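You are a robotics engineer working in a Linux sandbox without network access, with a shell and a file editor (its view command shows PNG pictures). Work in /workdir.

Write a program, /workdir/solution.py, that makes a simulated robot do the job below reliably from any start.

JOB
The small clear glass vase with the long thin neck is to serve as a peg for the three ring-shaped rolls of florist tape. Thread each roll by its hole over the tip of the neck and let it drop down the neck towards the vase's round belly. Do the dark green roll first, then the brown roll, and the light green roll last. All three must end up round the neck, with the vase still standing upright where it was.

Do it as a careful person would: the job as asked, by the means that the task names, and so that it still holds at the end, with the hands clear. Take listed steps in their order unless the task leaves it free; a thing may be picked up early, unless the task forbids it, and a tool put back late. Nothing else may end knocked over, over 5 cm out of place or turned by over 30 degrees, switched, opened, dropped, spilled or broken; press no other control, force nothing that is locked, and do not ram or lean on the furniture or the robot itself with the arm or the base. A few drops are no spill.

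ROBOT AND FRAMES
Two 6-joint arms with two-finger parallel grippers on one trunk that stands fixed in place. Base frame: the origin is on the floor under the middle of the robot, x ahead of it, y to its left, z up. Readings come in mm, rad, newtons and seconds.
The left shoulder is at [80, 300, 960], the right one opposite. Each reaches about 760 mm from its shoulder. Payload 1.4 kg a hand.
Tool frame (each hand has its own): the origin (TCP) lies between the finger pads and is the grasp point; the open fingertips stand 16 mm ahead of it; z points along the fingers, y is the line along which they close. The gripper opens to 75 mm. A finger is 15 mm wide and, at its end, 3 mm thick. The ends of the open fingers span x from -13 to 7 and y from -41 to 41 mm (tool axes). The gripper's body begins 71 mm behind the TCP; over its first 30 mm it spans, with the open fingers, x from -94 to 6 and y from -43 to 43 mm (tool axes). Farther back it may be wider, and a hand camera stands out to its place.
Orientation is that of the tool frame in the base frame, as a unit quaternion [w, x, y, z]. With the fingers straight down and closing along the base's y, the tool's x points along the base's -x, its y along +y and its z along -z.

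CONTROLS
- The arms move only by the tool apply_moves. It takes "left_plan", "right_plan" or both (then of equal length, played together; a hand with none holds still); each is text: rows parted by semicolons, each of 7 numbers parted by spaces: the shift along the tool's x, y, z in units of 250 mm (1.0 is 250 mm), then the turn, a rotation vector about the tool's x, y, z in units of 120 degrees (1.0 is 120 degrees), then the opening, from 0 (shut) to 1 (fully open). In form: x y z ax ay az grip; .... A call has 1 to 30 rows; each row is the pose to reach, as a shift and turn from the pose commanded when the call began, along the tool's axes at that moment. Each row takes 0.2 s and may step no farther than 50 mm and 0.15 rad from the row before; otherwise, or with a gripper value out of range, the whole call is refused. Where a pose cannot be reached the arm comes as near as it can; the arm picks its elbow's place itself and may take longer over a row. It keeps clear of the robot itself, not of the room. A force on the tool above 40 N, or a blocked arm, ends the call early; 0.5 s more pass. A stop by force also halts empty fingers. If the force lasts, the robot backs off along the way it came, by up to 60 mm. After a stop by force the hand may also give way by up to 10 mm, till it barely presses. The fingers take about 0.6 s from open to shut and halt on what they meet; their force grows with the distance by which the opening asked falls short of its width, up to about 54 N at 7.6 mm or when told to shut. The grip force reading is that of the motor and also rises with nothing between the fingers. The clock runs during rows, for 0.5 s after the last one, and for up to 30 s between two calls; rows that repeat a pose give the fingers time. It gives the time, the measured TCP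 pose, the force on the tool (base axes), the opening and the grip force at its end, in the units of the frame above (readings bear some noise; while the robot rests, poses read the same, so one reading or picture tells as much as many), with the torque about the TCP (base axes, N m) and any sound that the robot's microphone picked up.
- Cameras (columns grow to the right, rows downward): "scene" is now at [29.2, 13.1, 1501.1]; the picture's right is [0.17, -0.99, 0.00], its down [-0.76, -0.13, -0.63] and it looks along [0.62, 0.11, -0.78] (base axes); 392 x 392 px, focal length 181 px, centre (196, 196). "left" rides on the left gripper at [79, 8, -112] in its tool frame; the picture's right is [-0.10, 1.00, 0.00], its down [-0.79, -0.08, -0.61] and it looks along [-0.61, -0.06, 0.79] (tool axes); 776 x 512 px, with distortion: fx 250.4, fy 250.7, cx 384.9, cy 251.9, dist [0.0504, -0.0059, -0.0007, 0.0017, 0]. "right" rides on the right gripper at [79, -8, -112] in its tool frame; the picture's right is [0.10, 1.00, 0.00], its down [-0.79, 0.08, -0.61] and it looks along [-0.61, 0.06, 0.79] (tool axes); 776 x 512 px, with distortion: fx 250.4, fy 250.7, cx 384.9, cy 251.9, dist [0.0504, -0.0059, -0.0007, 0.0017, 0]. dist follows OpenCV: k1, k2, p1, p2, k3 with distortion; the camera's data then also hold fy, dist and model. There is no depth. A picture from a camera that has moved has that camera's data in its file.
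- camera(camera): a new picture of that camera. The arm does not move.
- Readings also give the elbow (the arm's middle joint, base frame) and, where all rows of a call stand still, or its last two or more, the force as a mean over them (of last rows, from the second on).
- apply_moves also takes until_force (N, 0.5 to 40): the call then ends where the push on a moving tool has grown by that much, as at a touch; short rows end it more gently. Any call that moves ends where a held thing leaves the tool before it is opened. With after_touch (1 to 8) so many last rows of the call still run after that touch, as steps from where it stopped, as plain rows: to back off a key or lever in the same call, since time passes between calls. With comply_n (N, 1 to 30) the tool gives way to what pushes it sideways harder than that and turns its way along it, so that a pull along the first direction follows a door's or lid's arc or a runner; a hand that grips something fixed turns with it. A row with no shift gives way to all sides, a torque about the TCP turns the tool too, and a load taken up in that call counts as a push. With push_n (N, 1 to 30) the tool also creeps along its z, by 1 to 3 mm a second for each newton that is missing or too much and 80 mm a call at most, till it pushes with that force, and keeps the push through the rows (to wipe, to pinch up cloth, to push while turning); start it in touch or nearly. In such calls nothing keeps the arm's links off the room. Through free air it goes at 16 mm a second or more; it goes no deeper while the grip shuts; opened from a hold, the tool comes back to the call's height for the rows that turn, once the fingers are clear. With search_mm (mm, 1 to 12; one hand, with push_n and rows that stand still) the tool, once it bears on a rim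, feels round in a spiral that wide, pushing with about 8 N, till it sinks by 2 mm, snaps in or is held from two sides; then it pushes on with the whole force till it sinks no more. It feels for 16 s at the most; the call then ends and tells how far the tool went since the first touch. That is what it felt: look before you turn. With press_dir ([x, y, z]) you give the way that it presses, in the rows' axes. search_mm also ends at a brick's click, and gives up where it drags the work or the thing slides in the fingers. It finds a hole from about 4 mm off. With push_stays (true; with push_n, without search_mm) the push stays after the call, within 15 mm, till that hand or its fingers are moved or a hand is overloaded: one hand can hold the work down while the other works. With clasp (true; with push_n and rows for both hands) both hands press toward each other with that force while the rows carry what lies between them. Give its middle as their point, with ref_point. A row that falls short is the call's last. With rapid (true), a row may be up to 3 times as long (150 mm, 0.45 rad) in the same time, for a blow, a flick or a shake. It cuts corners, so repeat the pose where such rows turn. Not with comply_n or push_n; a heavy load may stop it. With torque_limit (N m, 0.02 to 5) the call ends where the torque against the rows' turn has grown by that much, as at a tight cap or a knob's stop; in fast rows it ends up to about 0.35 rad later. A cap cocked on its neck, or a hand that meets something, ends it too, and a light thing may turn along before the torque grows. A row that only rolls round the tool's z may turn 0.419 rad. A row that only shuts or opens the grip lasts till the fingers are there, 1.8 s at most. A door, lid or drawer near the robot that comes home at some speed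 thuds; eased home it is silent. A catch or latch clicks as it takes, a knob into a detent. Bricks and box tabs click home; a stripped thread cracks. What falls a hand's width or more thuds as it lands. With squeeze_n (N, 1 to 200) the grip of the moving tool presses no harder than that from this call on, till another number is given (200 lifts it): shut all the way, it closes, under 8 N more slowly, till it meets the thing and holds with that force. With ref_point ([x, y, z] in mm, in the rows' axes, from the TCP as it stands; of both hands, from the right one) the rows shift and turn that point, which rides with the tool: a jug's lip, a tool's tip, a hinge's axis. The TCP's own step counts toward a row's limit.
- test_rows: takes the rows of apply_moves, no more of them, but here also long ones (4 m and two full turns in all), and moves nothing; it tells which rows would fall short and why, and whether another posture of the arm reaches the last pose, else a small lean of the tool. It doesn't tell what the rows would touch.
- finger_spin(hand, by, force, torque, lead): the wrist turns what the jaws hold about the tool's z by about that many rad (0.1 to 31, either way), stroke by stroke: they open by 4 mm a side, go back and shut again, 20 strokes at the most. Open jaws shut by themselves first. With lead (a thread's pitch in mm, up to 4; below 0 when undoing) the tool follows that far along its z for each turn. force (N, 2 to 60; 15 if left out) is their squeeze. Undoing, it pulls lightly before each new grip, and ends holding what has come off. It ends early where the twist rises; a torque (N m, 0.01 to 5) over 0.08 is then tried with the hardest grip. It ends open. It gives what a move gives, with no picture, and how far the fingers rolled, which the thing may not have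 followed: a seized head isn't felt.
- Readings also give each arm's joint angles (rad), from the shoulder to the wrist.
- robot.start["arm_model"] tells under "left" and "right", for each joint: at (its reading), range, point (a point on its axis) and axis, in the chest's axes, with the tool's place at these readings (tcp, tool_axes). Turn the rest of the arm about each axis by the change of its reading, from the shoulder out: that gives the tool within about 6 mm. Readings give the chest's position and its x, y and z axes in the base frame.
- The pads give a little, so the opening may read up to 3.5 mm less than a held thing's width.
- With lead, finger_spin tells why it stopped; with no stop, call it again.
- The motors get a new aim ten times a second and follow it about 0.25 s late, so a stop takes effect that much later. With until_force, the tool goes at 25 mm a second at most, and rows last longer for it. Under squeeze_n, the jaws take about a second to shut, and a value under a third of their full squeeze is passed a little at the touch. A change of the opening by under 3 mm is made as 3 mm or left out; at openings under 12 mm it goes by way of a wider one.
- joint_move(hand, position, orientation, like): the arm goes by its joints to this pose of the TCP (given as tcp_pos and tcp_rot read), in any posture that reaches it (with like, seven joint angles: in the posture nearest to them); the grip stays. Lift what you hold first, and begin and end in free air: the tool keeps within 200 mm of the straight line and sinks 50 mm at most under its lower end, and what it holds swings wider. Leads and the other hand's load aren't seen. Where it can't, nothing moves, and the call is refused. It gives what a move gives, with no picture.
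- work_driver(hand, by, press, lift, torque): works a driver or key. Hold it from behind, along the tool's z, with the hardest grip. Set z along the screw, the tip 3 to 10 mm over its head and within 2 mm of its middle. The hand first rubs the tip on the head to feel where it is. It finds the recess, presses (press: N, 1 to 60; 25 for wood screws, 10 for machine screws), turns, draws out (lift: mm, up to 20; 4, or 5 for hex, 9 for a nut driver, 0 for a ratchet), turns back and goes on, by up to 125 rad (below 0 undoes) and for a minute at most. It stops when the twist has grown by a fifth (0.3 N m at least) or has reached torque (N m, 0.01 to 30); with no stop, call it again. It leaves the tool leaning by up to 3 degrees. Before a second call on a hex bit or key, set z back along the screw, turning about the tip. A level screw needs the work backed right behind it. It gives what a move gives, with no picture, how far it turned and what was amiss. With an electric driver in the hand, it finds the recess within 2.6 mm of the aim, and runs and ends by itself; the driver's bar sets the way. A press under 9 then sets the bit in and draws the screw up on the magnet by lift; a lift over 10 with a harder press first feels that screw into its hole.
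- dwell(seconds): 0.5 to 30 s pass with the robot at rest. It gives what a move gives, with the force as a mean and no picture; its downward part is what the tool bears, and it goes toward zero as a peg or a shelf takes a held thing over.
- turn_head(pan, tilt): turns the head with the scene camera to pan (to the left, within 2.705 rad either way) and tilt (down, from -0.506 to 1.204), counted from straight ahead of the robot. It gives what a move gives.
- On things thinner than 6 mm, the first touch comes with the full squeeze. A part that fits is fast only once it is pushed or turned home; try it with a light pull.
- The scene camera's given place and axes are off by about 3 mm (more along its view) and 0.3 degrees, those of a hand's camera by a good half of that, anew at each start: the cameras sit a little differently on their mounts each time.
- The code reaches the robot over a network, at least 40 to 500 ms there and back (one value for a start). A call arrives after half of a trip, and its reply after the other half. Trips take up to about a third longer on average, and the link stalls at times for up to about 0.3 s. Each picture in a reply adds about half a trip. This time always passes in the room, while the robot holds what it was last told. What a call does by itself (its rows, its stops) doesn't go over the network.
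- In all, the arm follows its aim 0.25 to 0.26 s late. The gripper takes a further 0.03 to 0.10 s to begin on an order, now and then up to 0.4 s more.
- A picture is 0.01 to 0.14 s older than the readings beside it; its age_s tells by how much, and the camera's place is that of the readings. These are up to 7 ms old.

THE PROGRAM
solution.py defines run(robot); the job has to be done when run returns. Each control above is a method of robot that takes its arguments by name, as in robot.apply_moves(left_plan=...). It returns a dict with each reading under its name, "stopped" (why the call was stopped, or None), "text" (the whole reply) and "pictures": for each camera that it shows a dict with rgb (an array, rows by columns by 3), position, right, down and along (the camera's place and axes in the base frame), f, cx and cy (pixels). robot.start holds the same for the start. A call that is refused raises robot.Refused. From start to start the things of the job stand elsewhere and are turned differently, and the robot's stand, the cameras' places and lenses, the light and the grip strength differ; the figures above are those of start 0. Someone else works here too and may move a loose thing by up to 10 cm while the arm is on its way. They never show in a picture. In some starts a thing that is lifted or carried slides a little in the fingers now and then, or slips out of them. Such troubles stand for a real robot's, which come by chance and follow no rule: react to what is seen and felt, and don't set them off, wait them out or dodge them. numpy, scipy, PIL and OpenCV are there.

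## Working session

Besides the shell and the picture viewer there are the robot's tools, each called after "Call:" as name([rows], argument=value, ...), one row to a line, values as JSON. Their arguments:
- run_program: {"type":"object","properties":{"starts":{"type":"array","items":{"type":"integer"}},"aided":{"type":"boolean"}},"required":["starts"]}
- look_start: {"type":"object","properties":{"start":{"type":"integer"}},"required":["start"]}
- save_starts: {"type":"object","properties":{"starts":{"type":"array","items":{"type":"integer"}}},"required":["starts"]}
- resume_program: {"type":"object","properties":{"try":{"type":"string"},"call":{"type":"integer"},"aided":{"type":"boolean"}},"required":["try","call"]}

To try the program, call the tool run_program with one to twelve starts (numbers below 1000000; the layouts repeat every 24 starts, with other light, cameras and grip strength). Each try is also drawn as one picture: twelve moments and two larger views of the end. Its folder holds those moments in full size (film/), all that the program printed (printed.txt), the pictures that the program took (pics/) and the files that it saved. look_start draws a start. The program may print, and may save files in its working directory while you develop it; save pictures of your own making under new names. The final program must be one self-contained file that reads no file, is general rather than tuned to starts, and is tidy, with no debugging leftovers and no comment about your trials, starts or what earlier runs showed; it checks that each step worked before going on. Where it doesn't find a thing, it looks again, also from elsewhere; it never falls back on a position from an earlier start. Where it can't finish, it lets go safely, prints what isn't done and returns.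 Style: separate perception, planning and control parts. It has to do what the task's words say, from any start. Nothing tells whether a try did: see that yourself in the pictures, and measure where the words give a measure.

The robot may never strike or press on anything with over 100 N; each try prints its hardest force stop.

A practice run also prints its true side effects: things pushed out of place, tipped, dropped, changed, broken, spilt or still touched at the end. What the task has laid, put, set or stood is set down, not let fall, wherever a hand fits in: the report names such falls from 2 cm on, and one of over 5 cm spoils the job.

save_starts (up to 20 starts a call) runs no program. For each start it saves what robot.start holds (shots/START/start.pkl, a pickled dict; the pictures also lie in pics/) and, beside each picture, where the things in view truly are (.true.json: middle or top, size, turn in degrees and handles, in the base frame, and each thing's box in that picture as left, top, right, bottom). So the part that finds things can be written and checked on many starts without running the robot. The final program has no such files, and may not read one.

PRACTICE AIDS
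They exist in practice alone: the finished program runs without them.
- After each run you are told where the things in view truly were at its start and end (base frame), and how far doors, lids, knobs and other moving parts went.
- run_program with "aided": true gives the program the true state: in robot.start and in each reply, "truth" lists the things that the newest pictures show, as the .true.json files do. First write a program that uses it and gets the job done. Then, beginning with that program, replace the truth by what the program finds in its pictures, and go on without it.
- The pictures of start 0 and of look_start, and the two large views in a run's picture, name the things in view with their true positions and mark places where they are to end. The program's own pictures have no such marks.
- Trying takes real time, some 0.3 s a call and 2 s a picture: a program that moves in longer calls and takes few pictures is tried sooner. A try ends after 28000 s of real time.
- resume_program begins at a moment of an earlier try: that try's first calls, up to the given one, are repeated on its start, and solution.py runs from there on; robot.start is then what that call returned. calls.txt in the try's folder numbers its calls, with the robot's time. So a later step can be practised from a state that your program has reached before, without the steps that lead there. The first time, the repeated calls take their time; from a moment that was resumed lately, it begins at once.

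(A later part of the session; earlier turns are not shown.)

```bash
cd /workdir; cat runs/011_start19/trace.txt | cut -c1-190; cat runs/011_start19/printed.txt
```

```text
11.3 find_rolls ('dark green', array([ 646., -158.])) ('light green', array([588., 122.])) ('brown', array([ 510., -104.]))
15.3   fit 3 sight left light green sup 0.73 d [ 12.7 -21.2  20.4] n [-4.1  3.5] err [ 13.7 -22.2  20.4]
15.3   fit 4 sight left brown sup 0.35 d [-4.7 -0.2 -0.6] n [-0.3  0.7] err [-3.7 -1.2 -0.6]
15.3   fit 5 sight left dark green sup 0.31 d [-0.5 -1.8  1.7] n [-0.7  0.6] err [ 0.5 -0.8  1.7]
17.8   fit 9 sight left light green sup 0.73 d [-2.4  2.   2.3] n [-0.8  0.1] err [-6.8  3.5  2.3]
17.8   fit 10 sight left dark green sup 0.62 d [ 3.3 -1.4 -0.2] n [-0.5  0.8] err [ 3.5 -0.2 -0.2]
17.8   fit 11 sight left brown sup 0.62 d [ 1.1 -2.7 -1.3] n [-0.6  0.7] err [-0.7 -1.9 -1.3]
25.3   fit 15 sight right brown sup 0.68 d [14.6 13.6 11.1] n [-3.3 -2.3] err [12.1 14.6 11.1]
25.3   fit 16 sight right dark green sup 0.46 d [-5.2 -2.5  3.7] n [-0.4 -0.1] err [-6.  -0.9  3.7]
25.3   fit 17 sight right light green sup 0.38 d [ 5.8 -0.   2.4] n [-0.3 -0.5] err [-2.8  2.2  2.4]
27.8   fit 21 sight right light green sup 0.77 d [ 3.9 -4.2  1.3] n [-0.9 -0.4] err [-4.5 -2.2  1.3]
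27.8   fit 22 sight right brown sup 0.67 d [-0.9 -1.6 -0.8] n [-0.9 -0.4] err [-7.  -0.8 -0.8]
27.8   fit 23 sight right dark green sup 0.66 d [-1.4 -2.7 -0.4] n [-0.4 -0.1] err [-7.1 -1.9 -0.4]
53.9   fit 24 sight left vase sup 0.67 d [ 3.4 -6.   4.7] n [-1.1  0.1] err [-2.6 -5.   4.7]
65.4   fit 25 sight right vase sup 0.68 d [-2.7 10.5 -3.9] n [-0.2 -0.1] err [-7.1  6.5 -3.9]
71.0 choose_grasp dark green right 50 tilt inf
77.3   fit 26 sight right dark green sup 0.61 d [-2.9 -1.1 -0.3] n [-0.3 -0.1] err [-9.4 -2.9 -0.3]
80.4 settle right miss [-0.7  0.2 -2.1] [ 0.   0.3 -0. ] F [2.9, -0.1, -0.6] call 33
80.4   fit 27 sight right dark green sup 0.47 d [-0.6  0.   0.6] n [-0.1  0.1] err [-8.8 -2.5  0.6]
82.3 settle right miss [ 0.4 -0.5 -0. ] [-0.1 -0.3  0.2] F [-8.2, -1.2, 3.5] call 35
84.6 grip right 65.1 call 36
86.1 check_hold True 30 sup 0.54 [4.1 0.2 9.5] pitch 50.4 ny -0.3
99.9 settle right miss [2.3 2.1 4.8] [ 0.5 -0.6  0.1] F [-2.3, 0.4, 3.4] call 46
102.0 release right 74.7 call 47
103.5 lay_down right
110.8 find_rolls ('dark green', array([470.,  40.])) ('light green', array([588., 122.])) ('brown', array([ 510., -104.]))
110.8 choose_grasp dark green left 50 tilt 18.0
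117.2   fit 31 sight left dark green sup 0.62 d [-10.7  -2.4   0.5] n [0.1 0.5] err [-13.7  -4.4   0.5]
120.1 settle left miss [ 0.8  0.6 -1. ] [ 0.2  0.2 -0. ] F [-3.1, 2.0, 1.2] call 57
120.1   fit 32 sight left dark green sup 0.52 d [-1.5 -1.8 -0.8] n [0.1 0.3] err [-13.   -5.4  -0.8]
123.2 settle left miss [ 0.6  0.  -0.8] [-0.2 -0.2 -0.2] F [0.4, 0.7, 1.6] call 60
125.4 grip left 66.9 call 61
127.0 check_hold True 35 sup 0.59 [ 4.1 -0.   8.8] pitch 50.0 ny 0.6
139.9 check_hold True 38 sup 0.60 [ 4.8 -0.   8.3] pitch 50.7 ny 0.2
139.9   fit 39 sight left vase sup 0.53 d [-2.1  3.4 -7.2] n [-0.6  0.7] err [-9.6  3.7 -7.2]
139.9   fit 40 sight right vase sup 0.65 d [-0.6  1.6 -0.9] n [ 0.1 -0.4] err [-9.7  4.1 -0.9]
144.9 settle left miss [-0.4  0.9 -1.7] [ 0.1  0.1 -0.1] F [-12.1, 4.2, -1.8] call 72
144.9 check_hold True 43 sup 0.69 [ 4.4 -0.1  8.8] pitch 50.7 ny 0.3
144.9   fit 44 offset_from_lip left vase sup 0.72 d [ 0.6 -2.  -1.3] n [0.2 0.2] err [-9.9  2.1 -5.2]
144.9   fit 45 offset_from_lip right dark green sup 0.60 d [1.8 1.1 3.2] n [-14.5   6.3] err [-9.6  3.3 -0.1]
144.9   fit 46 offset_from_lip right vase sup 0.66 d [ 0.4  0.8 -0.7] n [-0.1 -0.1] err [-9.1  4.6 -1.3]
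144.9 offset_from_lip [-5.5  4.4 26.5] true [-5.  5. 27.]
148.0 settle left miss [ 1.1 -0.4  0.4] [ 0.  -0.4  0.1] F [5.6, -2.3, -1.0] call 76
148.0 check_hold True 49 sup 0.70 [ 4.4 -0.1  8.8] pitch 50.7 ny 0.3
148.0   fit 50 offset_from_lip left vase sup 0.74 d [ 1.2 -3.9  2.3] n [0.  0.2] err [-10.6  -1.   -3.5]
148.0   fit 51 offset_from_lip right dark green sup 0.54 d [ 0.7  2.8 -1.6] n [-15.3   5.8] err [-9.5  3.   0.2]
148.0   fit 52 offset_from_lip right vase sup 0.66 d [ 0.5  0.5 -0.6] n [-0.1 -0.2] err [-9.1  4.4 -1.3]
148.0 offset_from_lip [-5.2  5.3 24.4] true [-5.  6. 24.]
151.0 settle left miss [0.4 1.  2.3] [-0.1 -0.  -0. ] F [-3.6, 2.0, 0.2] call 80
151.0 check_hold True 55 sup 0.70 [ 4.4 -0.   8.8] pitch 50.7 ny 0.3
151.0   fit 56 offset_from_lip left vase sup 0.69 d [ 2.2 -2.4 -1.4] n [0.1 0. ] err [-10.1  -2.5  -5.3]
151.0   fit 57 offset_from_lip right dark green sup 0.59 d [0.8 1.4 1.5] n [-14.6   5.9] err [-8.3  4.   0.1]
151.0   fit 58 offset_from_lip right vase sup 0.65 d [ 0.4  0.3 -0.5] n [-0.  -0.2] err [-9.1  4.2 -1.1]
151.0 offset_from_lip [-6.4  4.9 29.6] true [-7.  5. 29.]
152.9 settle left miss [-0.3  1.2  0.6] [0.1 0.1 0. ] F [-5.8, 2.2, 0.0] call 83
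152.9 check_hold True 61 sup 0.70 [ 4.5 -0.   8.8] pitch 50.7 ny 0.3
152.9   fit 62 offset_from_lip left vase sup 0.67 d [ 1.4  0.3 -0.3] n [0.2 0.4] err [-11.1  -1.1  -5.5]
152.9   fit 63 offset_from_lip right dark green sup 0.59 d [1.2 0.1 0.5] n [-14.    6.2] err [-8.6  3.9  0.3]
152.9   fit 64 offset_from_lip right vase sup 0.67 d [ 0.3  0.2 -0.4] n [-0.1 -0.2] err [-9.2  4.1 -1.1]
152.9 offset_from_lip [-7.2  3.  26.9] true [-7.  4. 26.]
155.5 settle left miss [-0.1  0.1  1.5] [-0.   0.1 -0. ] F [-15.6, 6.4, 0.7] call 86
155.5 check_hold True 67 sup 0.64 [ 4.4 -0.   8.8] pitch 50.5 ny 0.3
155.5   fit 68 offset_from_lip left vase sup 0.43 d [-1.1  0.1 -0.2] n [0.2 0.3] err [-13.7  -0.4  -5.8]
155.5   fit 69 offset_from_lip right dark green sup 0.51 d [-0.3 -0.8  0.8] n [-15.2   6.2] err [-9.8  2.7  0.7]
155.5 offset_from_lip [ 1.6 -0.2 -8.2] true [ 1.  0. -9.]
159.4 settle left miss [-0.6 -0.8  0.6] [-0.   0.1 -0. ] F [-2.9, 1.8, 1.8] call 90
161.1 release left 75.0 call 91
163.8   fit 70 is_on_neck right vase sup 0.60 d [-0.9 -0.6  0.2] n [-0.2 -0.3] err [-10.    2.2   0.2]
163.8   fit 71 is_on_neck right dark green sup 0.69 d [-1.1  0.8 -0.7] n [-5.8  1.3] err [-9.2  3.  -1.5]
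163.8 is_on_neck dark green True
176.6 find_rolls ('light green', array([588., 122.])) ('brown', array([ 510., -104.]))
176.6 choose_grasp brown left 50 tilt 18.0
183.6   fit 72 sight left brown sup 0.60 d [-15.   -3.5  -0.1] n [0.3 0.4] err [-14.   -4.5  -0.1]
185.6 settle left miss [0.2 0.5 0.5] [ 0.2  0.2 -0.1] F [-0.5, 0.6, 1.3] call 102
185.6   fit 73 sight left brown sup 0.58 d [-2.  -1.7 -0.5] n [0.4 0.4] err [-13.5  -5.   -0.5]
187.6 settle left miss [ 0.7 -0.9  1.4] [-0.4 -0.3  0.1] F [-3.2, 4.5, 1.8] call 104
189.9 grip left 65.1 call 105
191.4 check_hold True 76 sup 0.65 [5.  0.  8.6] pitch 50.7 ny 0.4
203.2 check_hold True 79 sup 0.50 [5.9 0.1 7.6] pitch 51.4 ny 0.3
203.2   fit 80 sight left vase sup 0.41 d [-4.1  0.4 -2.6] n [1.1 0.1] err [-12.8   4.7  -2.6]
203.2   fit 81 sight right vase sup 0.61 d [-0.8  0.1  1. ] n [-0.3 -0.1] err [-10.    4.6   1. ]
208.2 settle left miss [ 0.1  0.4 -1.5] [-0.1  0.2 -0.1] F [-10.9, 4.1, -1.3] call 116
208.2 check_hold True 84 sup 0.69 [ 5.1 -0.   8.7] pitch 51.2 ny 0.3
208.2   fit 85 offset_from_lip left vase sup 0.67 d [ 0.6 -2.7 -2.3] n [-0.  -0.1] err [-11.7   2.   -4.4]
208.2   fit 86 offset_from_lip right brown sup 0.60 d [-0.7  2.2  1.5] n [-15.   7.] err [-10.4   3.    0.1]
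208.2   fit 87 offset_from_lip right vase sup 0.61 d [ 0.2 -0.3 -0.2] n [-0.1 -0. ] err [-9.8  4.   0.6]
208.2 offset_from_lip [-6.2  4.9 26.7] true [-6.  6. 27.]
212.5 settle left miss [-0.6 -0.1 -0.4] [0.  0.3 0.1] F [-11.2, 4.3, -2.5] call 121
212.5 check_hold True 90 sup 0.70 [5.1 0.  8.6] pitch 51.3 ny 0.3
212.5   fit 91 offset_from_lip left vase sup 0.70 d [ 1.5 -1.2 -0.9] n [-0.  -0.3] err [-10.5   1.   -4.9]
212.5   fit 92 offset_from_lip right brown sup 0.57 d [ 0.3 -0.3  0.1] n [-15.3   7. ] err [-10.3   2.7   0.4]
212.5   fit 93 offset_from_lip right vase sup 0.60 d [ 0.2 -0.5 -0.2] n [-0.1 -0.1] err [-9.7  3.8  0.6]
212.5 offset_from_lip [-7.3  2.9 26. ] true [-7.  4. 26.]
215.1 settle left miss [-0.1 -0.5  0. ] [-0.1 -0.   0.1] F [-10.0, 3.0, -0.5] call 124
215.1 check_hold True 96 sup 0.63 [5.  0.  8.7] pitch 51.1 ny 0.3
215.1   fit 97 offset_from_lip left vase sup 0.25 d [ 1.1 -0.6  0.1] n [-0.1 -0.1] err [-11.2   1.3  -4.4]
215.1   fit 98 offset_from_lip right brown sup 0.50 d [ 0.1  0.1 -0.4] n [-15.8   5.3] err [-8.8  3.5  0.5]
215.1 offset_from_lip [  1.1  -1.  -10.3] true [  0.   0. -10.]
217.7 settle left miss [-1.3 -0.2  1.5] [-0.2  0.1  0.1] F [0.1, -0.8, 1.1] call 127
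219.2 release left 75.0 call 128
221.9   fit 99 is_on_neck right vase sup 0.61 d [-0.5 -1.5  0.7] n [-0.  -0.1] err [-9.9  2.9  0.7]
221.9   fit 100 is_on_neck right brown sup 0.67 d [ 4.2 -0.1 -2.1] n [0.2 0.2] err [-9.8  3.8 -0.4]
221.9 is_on_neck brown True
234.3 find_rolls ('light green', array([588., 122.]))
234.3 choose_grasp light green left 50 tilt 18.0
240.0   fit 101 sight left light green sup 0.69 d [-13.5   2.4  -0.7] n [-0.  -0.4] err [-12.5   1.4  -0.7]
242.0 settle left miss [0.4 0.4 1.4] [-0.1 -0.2  0.1] F [-0.9, -0.6, 2.2] call 139
242.0   fit 102 sight left light green sup 0.58 d [-0.5  0.7 -2.3] n [-0.2 -0.3] err [-10.8   0.7  -2.3]
245.2 settle left miss [0.2 0.9 1. ] [ 0.1 -0.2  0.1] F [-4.0, 1.2, 1.3] call 142
247.7 grip left 65.7 call 143
249.2 check_hold True 105 sup 0.64 [ 4.7  0.  10.5] pitch 50.3 ny 0.0
261.1 check_hold True 108 sup 0.61 [ 5.2  0.  10. ] pitch 50.8 ny -0.1
261.1   fit 109 sight left vase sup 0.46 d [-1.9 -1.1 -0.5] n [0.2 0.1] err [-11.2   3.3  -0.5]
261.1   fit 110 sight right vase sup 0.61 d [-0.8 -0.4  0.5] n [-0.2 -0.1] err [-10.2   4.    0.5]
266.6 settle left miss [ 0.3  0.4 -2.3] [ 0.   0.6 -0. ] F [-10.2, 4.1, -1.0] call 154
266.6 check_hold True 113 sup 0.68 [ 4.4 -0.1 11.5] pitch 51.3 ny 0.4
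266.6   fit 114 offset_from_lip left vase sup 0.49 d [ 0.8 -2.2 -3.4] n [ 0. -0.] err [-10.3   1.3  -3.9]
266.6   fit 115 offset_from_lip right light green sup 0.64 d [0.6 2.8 2.4] n [-13.7   6.1] err [-9.9  3.9 -0.4]
266.6   fit 116 offset_from_lip right vase sup 0.58 d [-0.1 -0.5 -0.1] n [ 0.  -0.1] err [-10.3   3.4   0.4]
266.6 offset_from_lip [-5.4  4.1 26.7] true [-5.  5. 27.]
270.4 settle left miss [-0.5 -0.2  0.2] [0.1 0.2 0. ] F [-8.6, 4.0, -1.3] call 158
270.4 check_hold True 119 sup 0.64 [ 4.1 -0.1 11.3] pitch 50.7 ny 0.4
270.4   fit 120 offset_from_lip left vase sup 0.20 d [ 0.4 -0.9  0. ] n [-0.1  0.1] err [-10.5   0.8  -3.4]
270.4   fit 121 offset_from_lip right light green sup 0.55 d [ 0.5 -0.3 -0.7] n [-14.7   7. ] err [-10.3   2.   -0.9]
270.4 offset_from_lip [  0.8  -1.  -10.3] true [ 1.  1. -9.]
273.9 settle left miss [ 1.4 -0.6  0.3] [-0.1 -0.5 -0. ] F [8.3, -3.2, -1.7] call 162
275.6 release left 75.0 call 163
278.3   fit 122 is_on_neck right vase sup 0.61 d [-0.6 -0.7 -0.5] n [-0.   0.1] err [-10.2   3.6  -0.5]
278.3   fit 123 is_on_neck right light green sup 0.74 d [ 3.2 -3.5 -0.7] n [0.7 0. ] err [-11.    2.1  -0.1]
278.3 is_on_neck light green True
289.5 All three rolls are round the vase's neck.
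290 All three rolls are round the vase's neck.
```

Call:
run_program(starts=[200,201,202,203,204,205,206,207], aided=true)

```text
start 200: the program ran to its end; ended at 294 s after 182 calls; force stops 0; side effects: none; picture: runs/012_start200/film.png
truly, at the start (base frame, mm): dark green florist tape middle [510.0, -81.0, 766.0], turned -94.0 degrees; bud vase middle [734.0, -39.0, 835.0], turned 100.0 degrees; florist tape middle [539.0, 12.0, 766.0], turned -95.0 degrees; light green florist tape middle [540.0, 225.0, 766.0], turned 173.0 degrees
truly, at the end (base frame, mm): dark green florist tape middle [734.0, -39.0, 836.0], turned -110.0 degrees; bud vase middle [734.0, -39.0, 835.0], turned 100.0 degrees; florist tape middle [737.0, -38.0, 849.0], turned -117.0 degrees; light green florist tape middle [735.0, -37.0, 861.0], turned 134.0 degrees; crepe petal middle [704.0, 512.0, 761.0], its own corners [[691.0, 487.0, 762.0], [727.0, 504.0, 762.0], [710.0, 535.0, 762.0], [676.0, 515.0, 762.0]], 100% lying open
truly, parts that move: glue gun trigger turns from 0 (shut) to 18 (open) degrees: -0 at the start, -0 to -0 on the way, -0 at the end; wire stand turns from 0 (shut) to 95 (open) degrees: 0.1 at the start, 0.1 to 0.1 on the way, 0.1 at the end; pliers handle turns from 0 (shut) to 24 (open) degrees: 12 at the start, 12 to 12 on the way, 12 at the end; glue gun switch turns from -12 (shut) to 12 (open) degrees: -12 at the start, -12 to -12 on the way, -12 at the end
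294 All three rolls are round the vase's neck.

start 201: the program ran to its end; ended at 241 s after 136 calls; force stops 0; side effects: none; picture: runs/012_start201/film.png
truly, at the start (base frame, mm): dark green florist tape middle [420.0, -110.0, 766.0], turned 141.0 degrees; bud vase middle [632.0, 24.0, 835.0], turned -17.0 degrees; florist tape middle [520.0, 54.0, 766.0], turned -104.0 degrees; light green florist tape middle [516.0, 190.0, 766.0], turned -21.0 degrees
truly, at the end (base frame, mm): dark green florist tape middle [631.0, 24.0, 837.0], turned 162.0 degrees; bud vase middle [632.0, 24.0, 835.0], turned -17.0 degrees; florist tape middle [633.0, 24.0, 849.0], turned -101.0 degrees; light green florist tape middle [632.0, 24.0, 861.0], turned -34.0 degrees; crepe petal middle [654.0, 512.0, 761.0], its own corners [[641.0, 487.0, 762.0], [677.0, 504.0, 762.0], [660.0, 536.0, 762.0], [626.0, 515.0, 762.0]], 100% lying open; crepe petal middle [678.0, 442.0, 762.0], its own corners [[658.0, 422.0, 762.0], [698.0, 428.0, 761.0], [691.0, 462.0, 761.0], [652.0, 453.0, 762.0]], 100% lying open; crepe petal middle [667.0, 382.0, 761.0], its own corners [[641.0, 371.0, 762.0], [681.0, 361.0, 762.0], [687.0, 397.0, 762.0], [646.0, 402.0, 761.0]], 100% lying open; crepe petal middle [692.0, 577.0, 761.0], its own corners [[667.0, 564.0, 762.0], [707.0, 558.0, 762.0], [711.0, 593.0, 762.0], [670.0, 595.0, 761.0]], 100% lying open
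truly, parts that move: glue gun trigger turns from 0 (shut) to 18 (open) degrees: -0 at the start, -0 to -0 on the way, -0 at the end; glue gun switch turns from -12 (shut) to 12 (open) degrees: -12 at the start, -12 to -12 on the way, -12 at the end; wire stand turns from 0 (shut) to 95 (open) degrees: 0.1 at the start, 0.1 to 0.1 on the way, 0.1 at the end; pliers handle turns from 0 (shut) to 24 (open) degrees: 12 at the start, 12 to 12 on the way, 12 at the end
241 All three rolls are round the vase's neck.

start 202: the program ran to its end; ended at 217 s after 135 calls; force stops 0; side effects: none; picture: runs/012_start202/film.png
truly, at the start (base frame, mm): dark green florist tape middle [587.0, -49.0, 766.0], turned 176.0 degrees; bud vase middle [745.0, 140.0, 835.0], turned 121.0 degrees; florist tape middle [577.0, 55.0, 766.0], turned 6.0 degrees; light green florist tape middle [597.0, 160.0, 766.0], turned -53.0 degrees
truly, at the end (base frame, mm): dark green florist tape middle [745.0, 140.0, 838.0], turned -164.0 degrees; bud vase middle [745.0, 140.0, 835.0], turned 121.0 degrees; florist tape middle [747.0, 140.0, 850.0], turned 17.0 degrees; light green florist tape middle [748.0, 140.0, 862.0], turned -52.0 degrees
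truly, parts that move: glue gun trigger turns from 0 (shut) to 18 (open) degrees: -0 at the start, -0 to -0 on the way, -0 at the end; glue gun switch turns from -12 (shut) to 12 (open) degrees: -12 at the start, -12 to -12 on the way, -12 at the end; wire stand turns from 0 (shut) to 95 (open) degrees: 0.1 at the start, 0.1 to 0.1 on the way, 0.1 at the end
217 All three rolls are round the vase's neck.

start 203: the program ran to its end; ended at 268 s after 144 calls; force stops 0; side effects: none; picture: runs/012_start203/film.png
truly, at the start (base frame, mm): dark green florist tape middle [565.0, -230.0, 766.0], turned 66.0 degrees; bud vase middle [711.0, -89.0, 835.0], turned -97.0 degrees; florist tape middle [521.0, -18.0, 766.0], turned 30.0 degrees; light green florist tape middle [635.0, 77.0, 766.0], turned 163.0 degrees
truly, at the end (base frame, mm): dark green florist tape middle [711.0, -90.0, 837.0], turned 83.0 degrees; bud vase middle [711.0, -89.0, 835.0], turned -97.0 degrees; florist tape middle [710.0, -89.0, 849.0], turned 15.0 degrees; light green florist tape middle [711.0, -89.0, 861.0], turned 148.0 degrees
truly, parts that move: glue gun trigger turns from 0 (shut) to 18 (open) degrees: -0 at the start, -0 to -0 on the way, -0 at the end; glue gun switch turns from -12 (shut) to 12 (open) degrees: -12 at the start, -12 to -12 on the way, -12 at the end; wire stand turns from 0 (shut) to 95 (open) degrees: 0.1 at the start, 0.1 to 0.1 on the way, 0.1 at the end; pliers handle turns from 0 (shut) to 24 (open) degrees: 12 at the start, 12 to 12 on the way, 12 at the end
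268 All three rolls are round the vase's neck.

start 204: the program ran to its end; ended at 248 s after 147 calls; force stops 0; side effects: none; picture: runs/012_start204/film.png
truly, at the start (base frame, mm): dark green florist tape middle [537.0, -163.0, 766.0], turned 59.0 degrees; bud vase middle [699.0, -39.0, 835.0], turned -167.0 degrees; florist tape middle [529.0, -19.0, 766.0], turned -55.0 degrees; light green florist tape middle [594.0, 109.0, 766.0], turned 111.0 degrees
truly, at the end (base frame, mm): dark green florist tape middle [699.0, -39.0, 836.0], turned 73.0 degrees; bud vase middle [699.0, -39.0, 835.0], turned -167.0 degrees; florist tape middle [697.0, -41.0, 848.0], turned -62.0 degrees; light green florist tape middle [702.0, -39.0, 860.0], turned 97.0 degrees
truly, parts that move: glue gun trigger turns from 0 (shut) to 18 (open) degrees: -0 at the start, -0 to -0 on the way, -0 at the end; wire stand turns from 0 (shut) to 95 (open) degrees: 0.1 at the start, 0.1 to 0.1 on the way, 0.1 at the end; pliers handle turns from 0 (shut) to 24 (open) degrees: 12 at the start, 12 to 12 on the way, 12 at the end; glue gun switch turns from -12 (shut) to 12 (open) degrees: -12 at the start, -12 to -12 on the way, -12 at the end
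248 All three rolls are round the vase's neck.

start 205: the program ran to its end; ended at 1208 s after 452 calls; force stops 0; side effects: none; picture: runs/012_start205/film.png
truly, at the start (base frame, mm): dark green florist tape middle [598.0, -172.0, 766.0], turned -161.0 degrees; bud vase middle [730.0, -83.0, 835.0], turned 133.0 degrees; florist tape middle [497.0, -6.0, 766.0], turned 116.0 degrees; light green florist tape middle [610.0, -36.0, 766.0], turned -132.0 degrees
truly, at the end (base frame, mm): dark green florist tape middle [727.0, -83.0, 838.0], turned -142.0 degrees; bud vase middle [730.0, -83.0, 835.0], turned 133.0 degrees; florist tape middle [459.0, 0.0, 766.0], turned 113.0 degrees; light green florist tape middle [610.0, -36.0, 766.0], turned -132.0 degrees
truly, parts that move: glue gun trigger turns from 0 (shut) to 18 (open) degrees: -0 at the start, -0 to -0 on the way, -0 at the end; wire stand turns from 0 (shut) to 95 (open) degrees: 0.1 at the start, 0.1 to 0.1 on the way, 0.1 at the end; pliers handle turns from 0 (shut) to 24 (open) degrees: 12 at the start, 12 to 12 on the way, 12 at the end; glue gun switch turns from -12 (shut) to 12 (open) degrees: -12 at the start, -12 to -12 on the way, -12 at the end
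100 Trouble with the dark green roll: the vase isn't where it was.
165 Trouble with the dark green roll: the vase isn't where it was.
296 Trouble with the dark green roll: it isn't seen round the neck.
371 Trouble with the dark green roll: it is out of reach.
463 Trouble with the brown roll: the vase isn't where it was.
603 Trouble with the brown roll: the vase isn't where it was.
699 Trouble with the brown roll: the vase isn't where it was.
783 Trouble with the brown roll: the vase isn't where it was.
908 Trouble with the brown roll: the vase isn't to be seen.
1011 Trouble with the brown roll: the vase isn't to be seen.
1083 Trouble with the brown roll: the vase isn't where it was.
1179 Trouble with the brown roll: the vase isn't where it was.
1208 Not threaded: brown, light green.

start 206: the program ran to its end; ended at 271 s after 162 calls; force stops 0; side effects: none; picture: runs/012_start206/film.png
truly, at the start (base frame, mm): dark green florist tape middle [589.0, -178.0, 766.0], turned 128.0 degrees; bud vase middle [737.0, 104.0, 835.0], turned -118.0 degrees; florist tape middle [490.0, -53.0, 766.0], turned -101.0 degrees; light green florist tape middle [499.0, 103.0, 766.0], turned 111.0 degrees
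truly, at the end (base frame, mm): dark green florist tape middle [737.0, 104.0, 836.0], turned 122.0 degrees; bud vase middle [737.0, 104.0, 835.0], turned -118.0 degrees; florist tape middle [738.0, 105.0, 848.0], turned -77.0 degrees; light green florist tape middle [737.0, 104.0, 860.0], turned 119.0 degrees
truly, parts that move: glue gun switch turns from -12 (shut) to 12 (open) degrees: -12 at the start, -12 to -12 on the way, -12 at the end; glue gun trigger turns from 0 (shut) to 18 (open) degrees: -0 at the start, -0 to -0 on the way, -0 at the end; wire stand turns from 0 (shut) to 95 (open) degrees: 0.1 at the start, 0.1 to 0.1 on the way, 0.1 at the end; pliers handle turns from 0 (shut) to 24 (open) degrees: 12 at the start, 12 to 12 on the way, 12 at the end
271 All three rolls are round the vase's neck.

start 207: the program ran to its end; ended at 208 s after 133 calls; force stops 0; side effects: none; picture: runs/012_start207/film.png
truly, at the start (base frame, mm): dark green florist tape middle [463.0, -55.0, 766.0], turned -122.0 degrees; bud vase middle [643.0, 54.0, 835.0], turned 168.0 degrees; florist tape middle [384.0, 69.0, 766.0], turned 21.0 degrees; light green florist tape middle [490.0, 157.0, 766.0], turned -38.0 degrees; glue gun cord middle [718.0, -424.0, 768.0]
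truly, at the end (base frame, mm): dark green florist tape middle [643.0, 54.0, 837.0], turned -132.0 degrees; bud vase middle [643.0, 54.0, 835.0], turned 168.0 degrees; florist tape middle [643.0, 54.0, 849.0], turned 34.0 degrees; light green florist tape middle [643.0, 54.0, 861.0], turned -38.0 degrees; crepe petal middle [654.0, 512.0, 761.0], its own corners [[641.0, 487.0, 762.0], [677.0, 504.0, 762.0], [660.0, 536.0, 762.0], [626.0, 515.0, 762.0]], 100% lying open; crepe petal middle [678.0, 442.0, 762.0], its own corners [[658.0, 422.0, 762.0], [698.0, 428.0, 761.0], [691.0, 462.0, 761.0], [652.0, 453.0, 762.0]], 100% lying open; crepe petal middle [667.0, 382.0, 761.0], its own corners [[641.0, 371.0, 762.0], [681.0, 361.0, 762.0], [687.0, 397.0, 762.0], [646.0, 402.0, 761.0]], 100% lying open; crepe petal middle [692.0, 577.0, 761.0], its own corners [[667.0, 564.0, 762.0], [707.0, 558.0, 762.0], [711.0, 593.0, 762.0], [670.0, 595.0, 761.0]], 100% lying open
truly, parts that move: glue gun trigger turns from 0 (shut) to 18 (open) degrees: -0 at the start, -0 to -0 on the way, -0 at the end; glue gun switch turns from -12 (shut) to 12 (open) degrees: -12 at the start, -12 to -12 on the way, -12 at the end; wire stand turns from 0 (shut) to 95 (open) degrees: 0.1 at the start, 0.1 to 0.1 on the way, 0.1 at the end; pliers handle turns from 0 (shut) to 24 (open) degrees: 12 at the start, 12 to 12 on the way, 12 at the end
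208 All three rolls are round the vase's neck.
```

```bash
cd /workdir; cat runs/012_start205/trace.txt | cut -c1-170 | head -120; cat dev/ov.py
```

```text
11.8 find_rolls ('dark green', array([ 594., -168.])) ('light green', array([606., -30.])) ('brown', array([492.,  -2.]))
16.0   fit 3 sight left light green sup 0.74 d [ -8.8  10.3 -24.2] n [ 2.1 -2.9] err [-12.8  16.3 -24.2]
16.0   fit 4 sight left brown sup 0.66 d [ 8.8 -2.2 -4. ] n [ 0.4 -0.4] err [ 3.8  1.8 -4. ]
16.0   fit 5 sight left dark green sup 0.37 d [-5.  -0.6 -2.4] n [-0.1  0.2] err [-9.   3.4 -2.4]
18.6   fit 9 sight left light green sup 0.72 d [5.  1.7 0.7] n [ 0.3 -0.9] err [3.1 4.6 0.7]
18.6   fit 10 sight left brown sup 0.64 d [ 3.4 -0.2 -0.5] n [ 0.4 -0.4] err [ 4.6  1.2 -0.5]
18.6   fit 11 sight left dark green sup 0.63 d [ 6.1 -3.5 -3.5] n [ 0.7 -0.3] err [ 1.6  0.5 -3.5]
26.2   fit 15 sight right light green sup 0.77 d [ 6.6 -4.3  7.7] n [-1.1 -1.5] err [ 7.4 -2.6  7.7]
26.2   fit 16 sight right brown sup 0.70 d [-0.1  5.5 -2.1] n [-0.2 -0.6] err [ 2.2  5.  -2.1]
26.2   fit 17 sight right dark green sup 0.68 d [ 2.4 -2.7 -0.8] n [-0.4 -0. ] err [-1.  -1.3 -0.8]
28.9   fit 21 sight right light green sup 0.77 d [-0.3 -0.4  2.4] n [-0.2 -0.4] err [-0.7 -0.6  2.4]
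28.9   fit 22 sight right brown sup 0.69 d [ 0.2  2.9 -0.1] n [-0.3 -0.6] err [ 0.7  3.  -0.1]
28.9   fit 23 sight right dark green sup 0.67 d [ 0.8 -1.  -0.3] n [-0.2 -0.2] err [-2.4 -1.5 -0.3]
55.1   fit 24 sight left vase sup 0.68 d [ 5.8 -6.1  6.2] n [ 0.5 -0.3] err [ 4.8 -7.1  6.2]
66.3   fit 25 sight right vase sup 0.63 d [-5.2  9.5 -2.9] n [ 0.2 -0.6] err [-1.   3.7 -2.9]
72.0 choose_grasp dark green right 50 tilt 12.0
77.9   fit 26 sight right dark green sup 0.59 d [1.5 0.2 0.2] n [-0.1 -0.3] err [-0.1 -3.5  0.2]
81.3 settle right miss [0.8 1.2 0.9] [-0.  -0.1  0.3] F [3.5, 0.8, -1.5] call 33
81.3   fit 27 sight right dark green sup 0.51 d [2.2 0.5 0.9] n [-0.4 -0.2] err [ 0.8 -3.6  0.9]
84.7 settle right miss [1.2 0.6 1.3] [ 0.1 -0.4  0.1] F [1.1, -0.3, -1.2] call 36
87.3 grip right 66.7 call 37
88.8 check_hold True 30 sup 0.54 [5.2 0.1 9.1] pitch 50.1 ny -0.2
100.5 check_hold True 33 sup 0.61 [5.3 0.1 9.4] pitch 48.9 ny -0.2
100.5   fit 34 sight right vase sup 0.58 d [ 1.5  1.4 -5.8] n [-2.3 -0.6] err [ 1.5 -0.8 -5.8]
100.5 learn REJECTED vase
100.5 Trouble with the dark green roll: the vase isn't where it was.
113.0 find_rolls ('light green', array([606., -30.])) ('brown', array([492.,   0.]))
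135.7   fit 35 sight left vase sup 0.63 d [ 3.2 -1.3 -5.1] n [ 1.1 -0.6] err [ 2.2 -5.3 -5.1]
147.6   fit 36 sight right vase sup 0.57 d [-2.2  5.8 -4.9] n [-0.9 -0.9] err [-0.8  1.4 -4.9]
165.3 check_hold True 39 sup 0.63 [14.1  0.  17.8] pitch 24.6 ny -0.7
165.3   fit 40 sight right vase sup 0.38 d [ 2.5 -3.2  1.4] n [-0.2 -0.1] err [ 1.1 -5.4  1.4]
165.3   fit 41 sight left vase sup 0.21 d [2.  0.9 4.1] n [-1.2 -0.7] err [ 0.7 -2.9  4.1]
165.3 Trouble with the dark green roll: the vase isn't where it was.
177.9 find_rolls ('light green', array([606., -30.])) ('brown', array([492.,   0.]))
200.3   fit 42 sight left vase sup 0.64 d [10.6 -6.   7.6] n [-0.2 -0.4] err [  6.6 -10.    7.6]
211.6   fit 43 sight right vase sup 0.44 d [-5.5  7.   1.1] n [ 0.2 -0.2] err [-1.4 -2.   1.1]
224.5 settle right miss [ 0.9 -0.6 -1.3] [-0.3  0.2 -0.2] F [-1.9, -0.4, 3.4] call 86
226.3 release right 74.9 call 87
227.8 lay_down right
234.8 find_rolls ('dark green', array([ 458., -130.])) ('light green', array([606., -30.])) ('brown', array([492.,   0.]))
234.8 choose_grasp dark green right 50 tilt 10.0
240.9   fit 44 sight right dark green sup 0.57 d [ 5.1 -9.   0.3] n [-0.  -0.1] err [-0.9 -3.   0.3]
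243.2 settle right miss [-0.4 -0.5 -1.4] [ 0.   0.5 -0.2] F [-1.8, -0.6, 2.0] call 96
243.2   fit 45 sight right dark green sup 0.51 d [ 2.4 -1.4 -0. ] n [ 0.1 -0.1] err [ 0.9 -3.8 -0. ]
250.2 settle right miss [-1.6 -0.1  0.5] [0.1 0.2 0. ] F [-6.3, -1.5, 6.1] call 102
253.0 grip right 64.7 call 103
254.6 check_hold True 48 sup 0.61 [8.4 0.2 8.6] pitch 50.8 ny 0.2
267.9 check_hold True 51 sup 0.63 [11.1  0.  10.5] pitch 47.1 ny -0.1
267.9   fit 52 sight right vase sup 0.53 d [ 1.2 -3.3  1. ] n [-0.5 -0.2] err [ 1.  -7.6  1. ]
267.9   fit 53 sight left vase sup 0.49 d [ 5.5 -7.5  2.5] n [-1.7  1.7] err [  5.4 -13.3   2.5]
274.4 settle right miss [-0.2 -0.8 -3.9] [-0.2  0.2 -0.2] F [7.4, 2.6, 1.3] call 115
274.4 check_hold True 56 sup 0.65 [11.6  0.  12.1] pitch 42.3 ny -0.2
274.4   fit 57 offset_from_lip right vase sup 0.64 d [ 0.8  3.8 -0.3] n [ 0.3 -0.2] err [ 1.6 -3.5  0.5]
274.4   fit 58 offset_from_lip left dark green sup 0.61 d [ 9.1 -4.5  7.8] n [-16.2  -5.9] err [ 11.  -14.6  12.8]
274.4   fit 59 offset_from_lip left vase sup 0.36 d [ 1.8 -0.   3.7] n [-0.1  0.3] err [  6.2 -12.6   5.6]
274.4 offset_from_lip [-0.9 -4.2 24.4] true [-3. -5. 18.]
280.3 settle right miss [ 0.3 -0.8 -1.9] [-0.1 -0.  -0.2] F [4.0, 1.7, -0.3] call 121
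280.3 check_hold True 62 sup 0.65 [11.6  0.  12.1] pitch 42.4 ny -0.3
280.3   fit 63 offset_from_lip right vase sup 0.62 d [4.4 3.7 1. ] n [ 0.3 -0.5] err [ 0.7 -2.  -1.5]
280.3   fit 64 offset_from_lip left dark green sup 0.60 d [ 5.7 -4.8  5.1] n [-16.6  -5.9] err [ 12.1 -15.9  12.7]
280.3   fit 65 offset_from_lip left vase sup 0.36 d [ 3.6 -1.9  3.4] n [-0.1  0.5] err [  8.  -14.4   5.4]
280.3 offset_from_lip [-6.7 -5.1 25.1] true [-10.  -5.  18.]
282.5 settle right miss [ 1.  -0.8 -0.5] [-0.1 -0.  -0.1] F [8.5, 1.9, 1.2] call 124
282.5 check_hold True 68 sup 0.66 [11.6  0.  12.1] pitch 42.4 ny -0.2
282.5   fit 69 offset_from_lip right vase sup 0.50 d [3.5 1.8 0.9] n [0.2 0.3] err [-1.5 -2.3 -3.1]
282.5   fit 70 offset_from_lip left dark green sup 0.61 d [ 5.  -4.3  2.9] n [-16.6  -6.2] err [ 13.1 -16.3  11.9]
282.5   fit 71 offset_from_lip left vase sup 0.37 d [ 4.  -2.2  3.5] n [-0.1  0.4] err [  8.3 -14.8   5.5]
282.5 offset_from_lip [-6.6 -3.9 25.8] true [-11.  -4.  18.]
286.8 settle right miss [ 0.9 -0.9  0.3] [ 0.2  0.  -0.1] F [6.2, 2.1, -0.7] call 128
286.8 check_hold True 74 sup 0.62 [11.7  0.  12.1] pitch 40.0 ny -0.4
286.8   fit 75 offset_from_lip right vase sup 0.48 d [ 1.8 -3.4  0.7] n [-0.1 -0.8] err [-3.8 -7.2 -3.9]
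286.8   fit 76 offset_from_lip left dark green sup 0.46 d [ 3.4 -1.1  2.1] n [-18.4  -6.1] err [ 11.6 -14.2  11.3]
286.8 offset_from_lip [ 1.5  2.8 -8.7] true [ -2.   0. -17.]
291.3 settle right miss [0.2 0.2 0.6] [ 0.  -0.1  0.2] F [4.1, 2.3, -0.9] call 132
292.9 release right 74.9 call 133
295.7   fit 77 is_on_neck left vase sup 0.29 d [ 4.8 -4.7  5.4] n [-2.2  2.6] err [  5.1 -11.2   5.4]
295.7   fit 78 is_on_neck left dark green sup 0.65 d [ 3.  -2.8  6.1] n [-9.2  1.4] err [ 11.1 -14.   10.5]
295.7 is_on_neck dark green False
295.7 Trouble with the dark green roll: it isn't seen round the neck.
310.5 find_rolls ('dark green', array([792., -92.])) ('light green', array([606., -30.])) ('brown', array([492.,   0.]))
314.7   fit 82 sight left light green sup 0.71 d [  1.7 -12.6   2.1] n [ 0.4 -0.5] err [-2.3 -6.6  2.1]
314.7   fit 83 sight left brown sup 0.64 d [ 7.2 -5.7 -1.2] n [ 0.5 -0.1] err [ 2.2  0.3 -1.2]
314.7   fit 84 sight left dark green sup 0.15 d [ 14.7 -11.   13. ] n [ 0.8 -0.1] err [ 79.7 -20.  -59. ]
317.2   fit 88 sight left light green sup 0.70 d [ 2.7  3.1 -1.2] n [ 0.5 -0.7] err [ 0.7  5.2 -1.2]
317.2   fit 89 sight left brown sup 0.61 d [ 1.4 -0.8 -0.3] n [ 0.5 -0.2] err [ 1.9  0.6 -0.3]
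317.2   fit 90 sight left dark green sup 0.19 d [  5.9 -28.7  10.5] n [ 0.7 -1. ] err [ 70.9 -37.7 -61.5]
325.0   fit 94 sight right light green sup 0.77 d [-1.  -8.5  0.6] n [-0.2 -0.2] err [-0.3 -6.4  0.6]
325.0   fit 95 sight right brown sup 0.70 d [-0.7  1.9 -1.7] n [-0.2 -0.4] err [ 0.1  1.7 -1.7]
325.0   fit 96 sight right dark green sup 0.08 d [ 2.6 20.4  4.5] n [-0.3  0.1] err [ 67.6  11.4 -67.5]
327.7   fit 100 sight right light green sup 0.76 d [ 0.3 -3.3  2.1] n [-0.2 -0.2] err [-0.2 -3.4  2.1]
327.7   fit 101 sight right brown sup 0.69 d [ 0.9  1.  -1. ] n [-0.3 -0.4] err [ 0.6  0.6 -1. ]
327.7   fit 102 sight right dark green sup 0.09 d [16.8  8.   9.6] n [ 0.8 -0.4] err [ 81.8  -1.  -62.4]
353.6   fit 103 sight left vase sup 0.40 d [ 2.8 -1.5 -6.1] n [ 1.6 -0.6] err [-1.2 -2.5 -6.1]
365.3   fit 104 sight right vase sup 0.49 d [-2.5  5.3 -2.1] n [0.4 0.1] err [-3.6  3.4 -2.1]
371.3 Trouble with the dark green roll: it is out of reach.
410.3 find_rolls ('brown', array([492.,   0.]))
416.1   fit 105 is_on_neck left vase sup -0.09 d [-2.5  2.6 -5.3] n [ 0.3 -0.1] err [-5.2  2.4 -5.3]
416.1   fit 106 is_on_neck left dark green sup 0.16 d [-3.5 -2.5  7.7] n [10.8 -7.5] err [-5.6 -0.   1.4]
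416.1 is_on_neck dark green False
427.7   fit 107 is_on_neck right vase sup 0.65 d [ 0.2  0.7 -0.3] n [-0.  0.] err [-2.5  0.5 -0.3]
427.7   fit 108 is_on_neck right dark green sup 0.70 d [-3.1 -0.6  0.3] n [-8.4  1.5] err [-2.6 -0.1 -1. ]
427.7 is_on_neck dark green True
435.0 find_rolls ('light green', array([608., -30.])) ('brown', array([492.,  -2.]))
435.0 choose_grasp brown right 50 tilt 10.0
441.6   fit 109 sight right brown sup 0.64 d [ 5.4 -4.4  0.1] n [ 0.  -0.1] err [ 0.4 -0.4  0.1]
445.0 settle right miss [-0.2 -1.  -1.4] [-0.1  0.1 -0.1] F [-2.6, -1.1, 1.4] call 195
445.0   fit 110 sight right brown sup 0.57 d [ 1.   0.3 -0.2] n [ 0.1 -0. ] err [ 0.5  0.4 -0.2]
447.2 settle right miss [-0.4  0.5  1.3] [ 0.  -0.4 -0.1] F [-3.4, -3.2, 1.7] call 197
449.6 grip right 65.9 call 198
451.2 check_hold True 113 sup 0.58 [ 4.2 -0.  10.5] pitch 51.7 ny -0.0
463.1 check_hold True 116 sup 0.61 [ 3.7  0.  11.1] pitch 53.2 ny -0.3
463.1   fit 117 sight right vase sup 0.54 d [ 3.1 -3.5  0.3] n [-0.6  0.1] err [-0.1 -2.7  0.3]
463.1   fit 118 sight left vase sup -0.07 d [4.9 3.9 1.8] n [-0.3 -0.1] err [1.7 3.2 1.8]
463.1 Trouble with the brown roll: the vase isn't where it was.
475.7 find_rolls ('light green', array([608., -30.]))
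497.7   fit 119 sight left vase sup 0.27 d [ -4.9  -1.1 -10.9] n [0.5 0.8] err [ -5.9  -2.1 -10.9]
529.3   fit 120 sight left vase sup 0.58 d [12.3 -4.4  6.2] n [-0.1 -0.2] err [ 8.3 -8.4  6.2]
540.5   fit 121 sight right vase sup 0.45 d [-1.1  3.   0.1] n [ 3.6 -2.4] err [ 4.8 -4.4  0.1]
540.5 learn REJECTED vase
574.2   fit 122 sight left vase sup 0.58 d [ 0.4  0.2 -6.4] n [ 1.4 -0.9] err [-0.6 -3.8 -6.4]
from lib import *
import sys
def getfits(run): return load(run),pickle.load(open(f'/workdir/runs/{run}/fits.pkl','rb'))
def viewof(L,f): return View(L[f['idx']][2]['pictures'][f['cam']]).placed(Pose(*f['pose']))
def tile(L,f,label='',size=380):
    v=viewof(L,f); r=Sighting(*f['res'])
    if f['name']=='vase': P=r.centre+(vase_edges(r.centre-150*UP,v.pose.pos,f['args'][0])[0]-r.centre)@leaning(UP,r.normal[:2]).T
    else: P=r.centre+roll_edges(r.normal,v.pose.pos-r.centre)[0][::2]
    px=v.project(P); q=px[v.holds(px)] if v.holds(px).any() else px; c=((q.min(0)+q.max(0))/2).astype(int); h=int(min(300,max(50,(q.max(0)-q.min(0)).max()*0.6))); c=np.clip(c,0,[776,512])
    im=zoom(v.image.astype(np.uint8),c[0]-h,c[1]-h,2*h,2*h,size/2/h,0.7); im=cv2.resize(im,(size,size)); dots(im,px,(255,255,0),size/2/h,c-h)
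    im=im[::-1,::-1].copy(); cv2.putText(im,'%s %s %s %.2f'%(label,f['cam'],f['name'],r.support),(3,15),0,0.5,(0,255,255),1); return im
if __name__=='__main__':
    tiles=[]
    for arg in sys.argv[1:]:
        run,ids=arg.split(':'); L,F=getfits(run); tiles+=[tile(L,F[int(i)],i) for i in ids.split(',')]
    grid(tiles,4,'/tmp/a.png')
```

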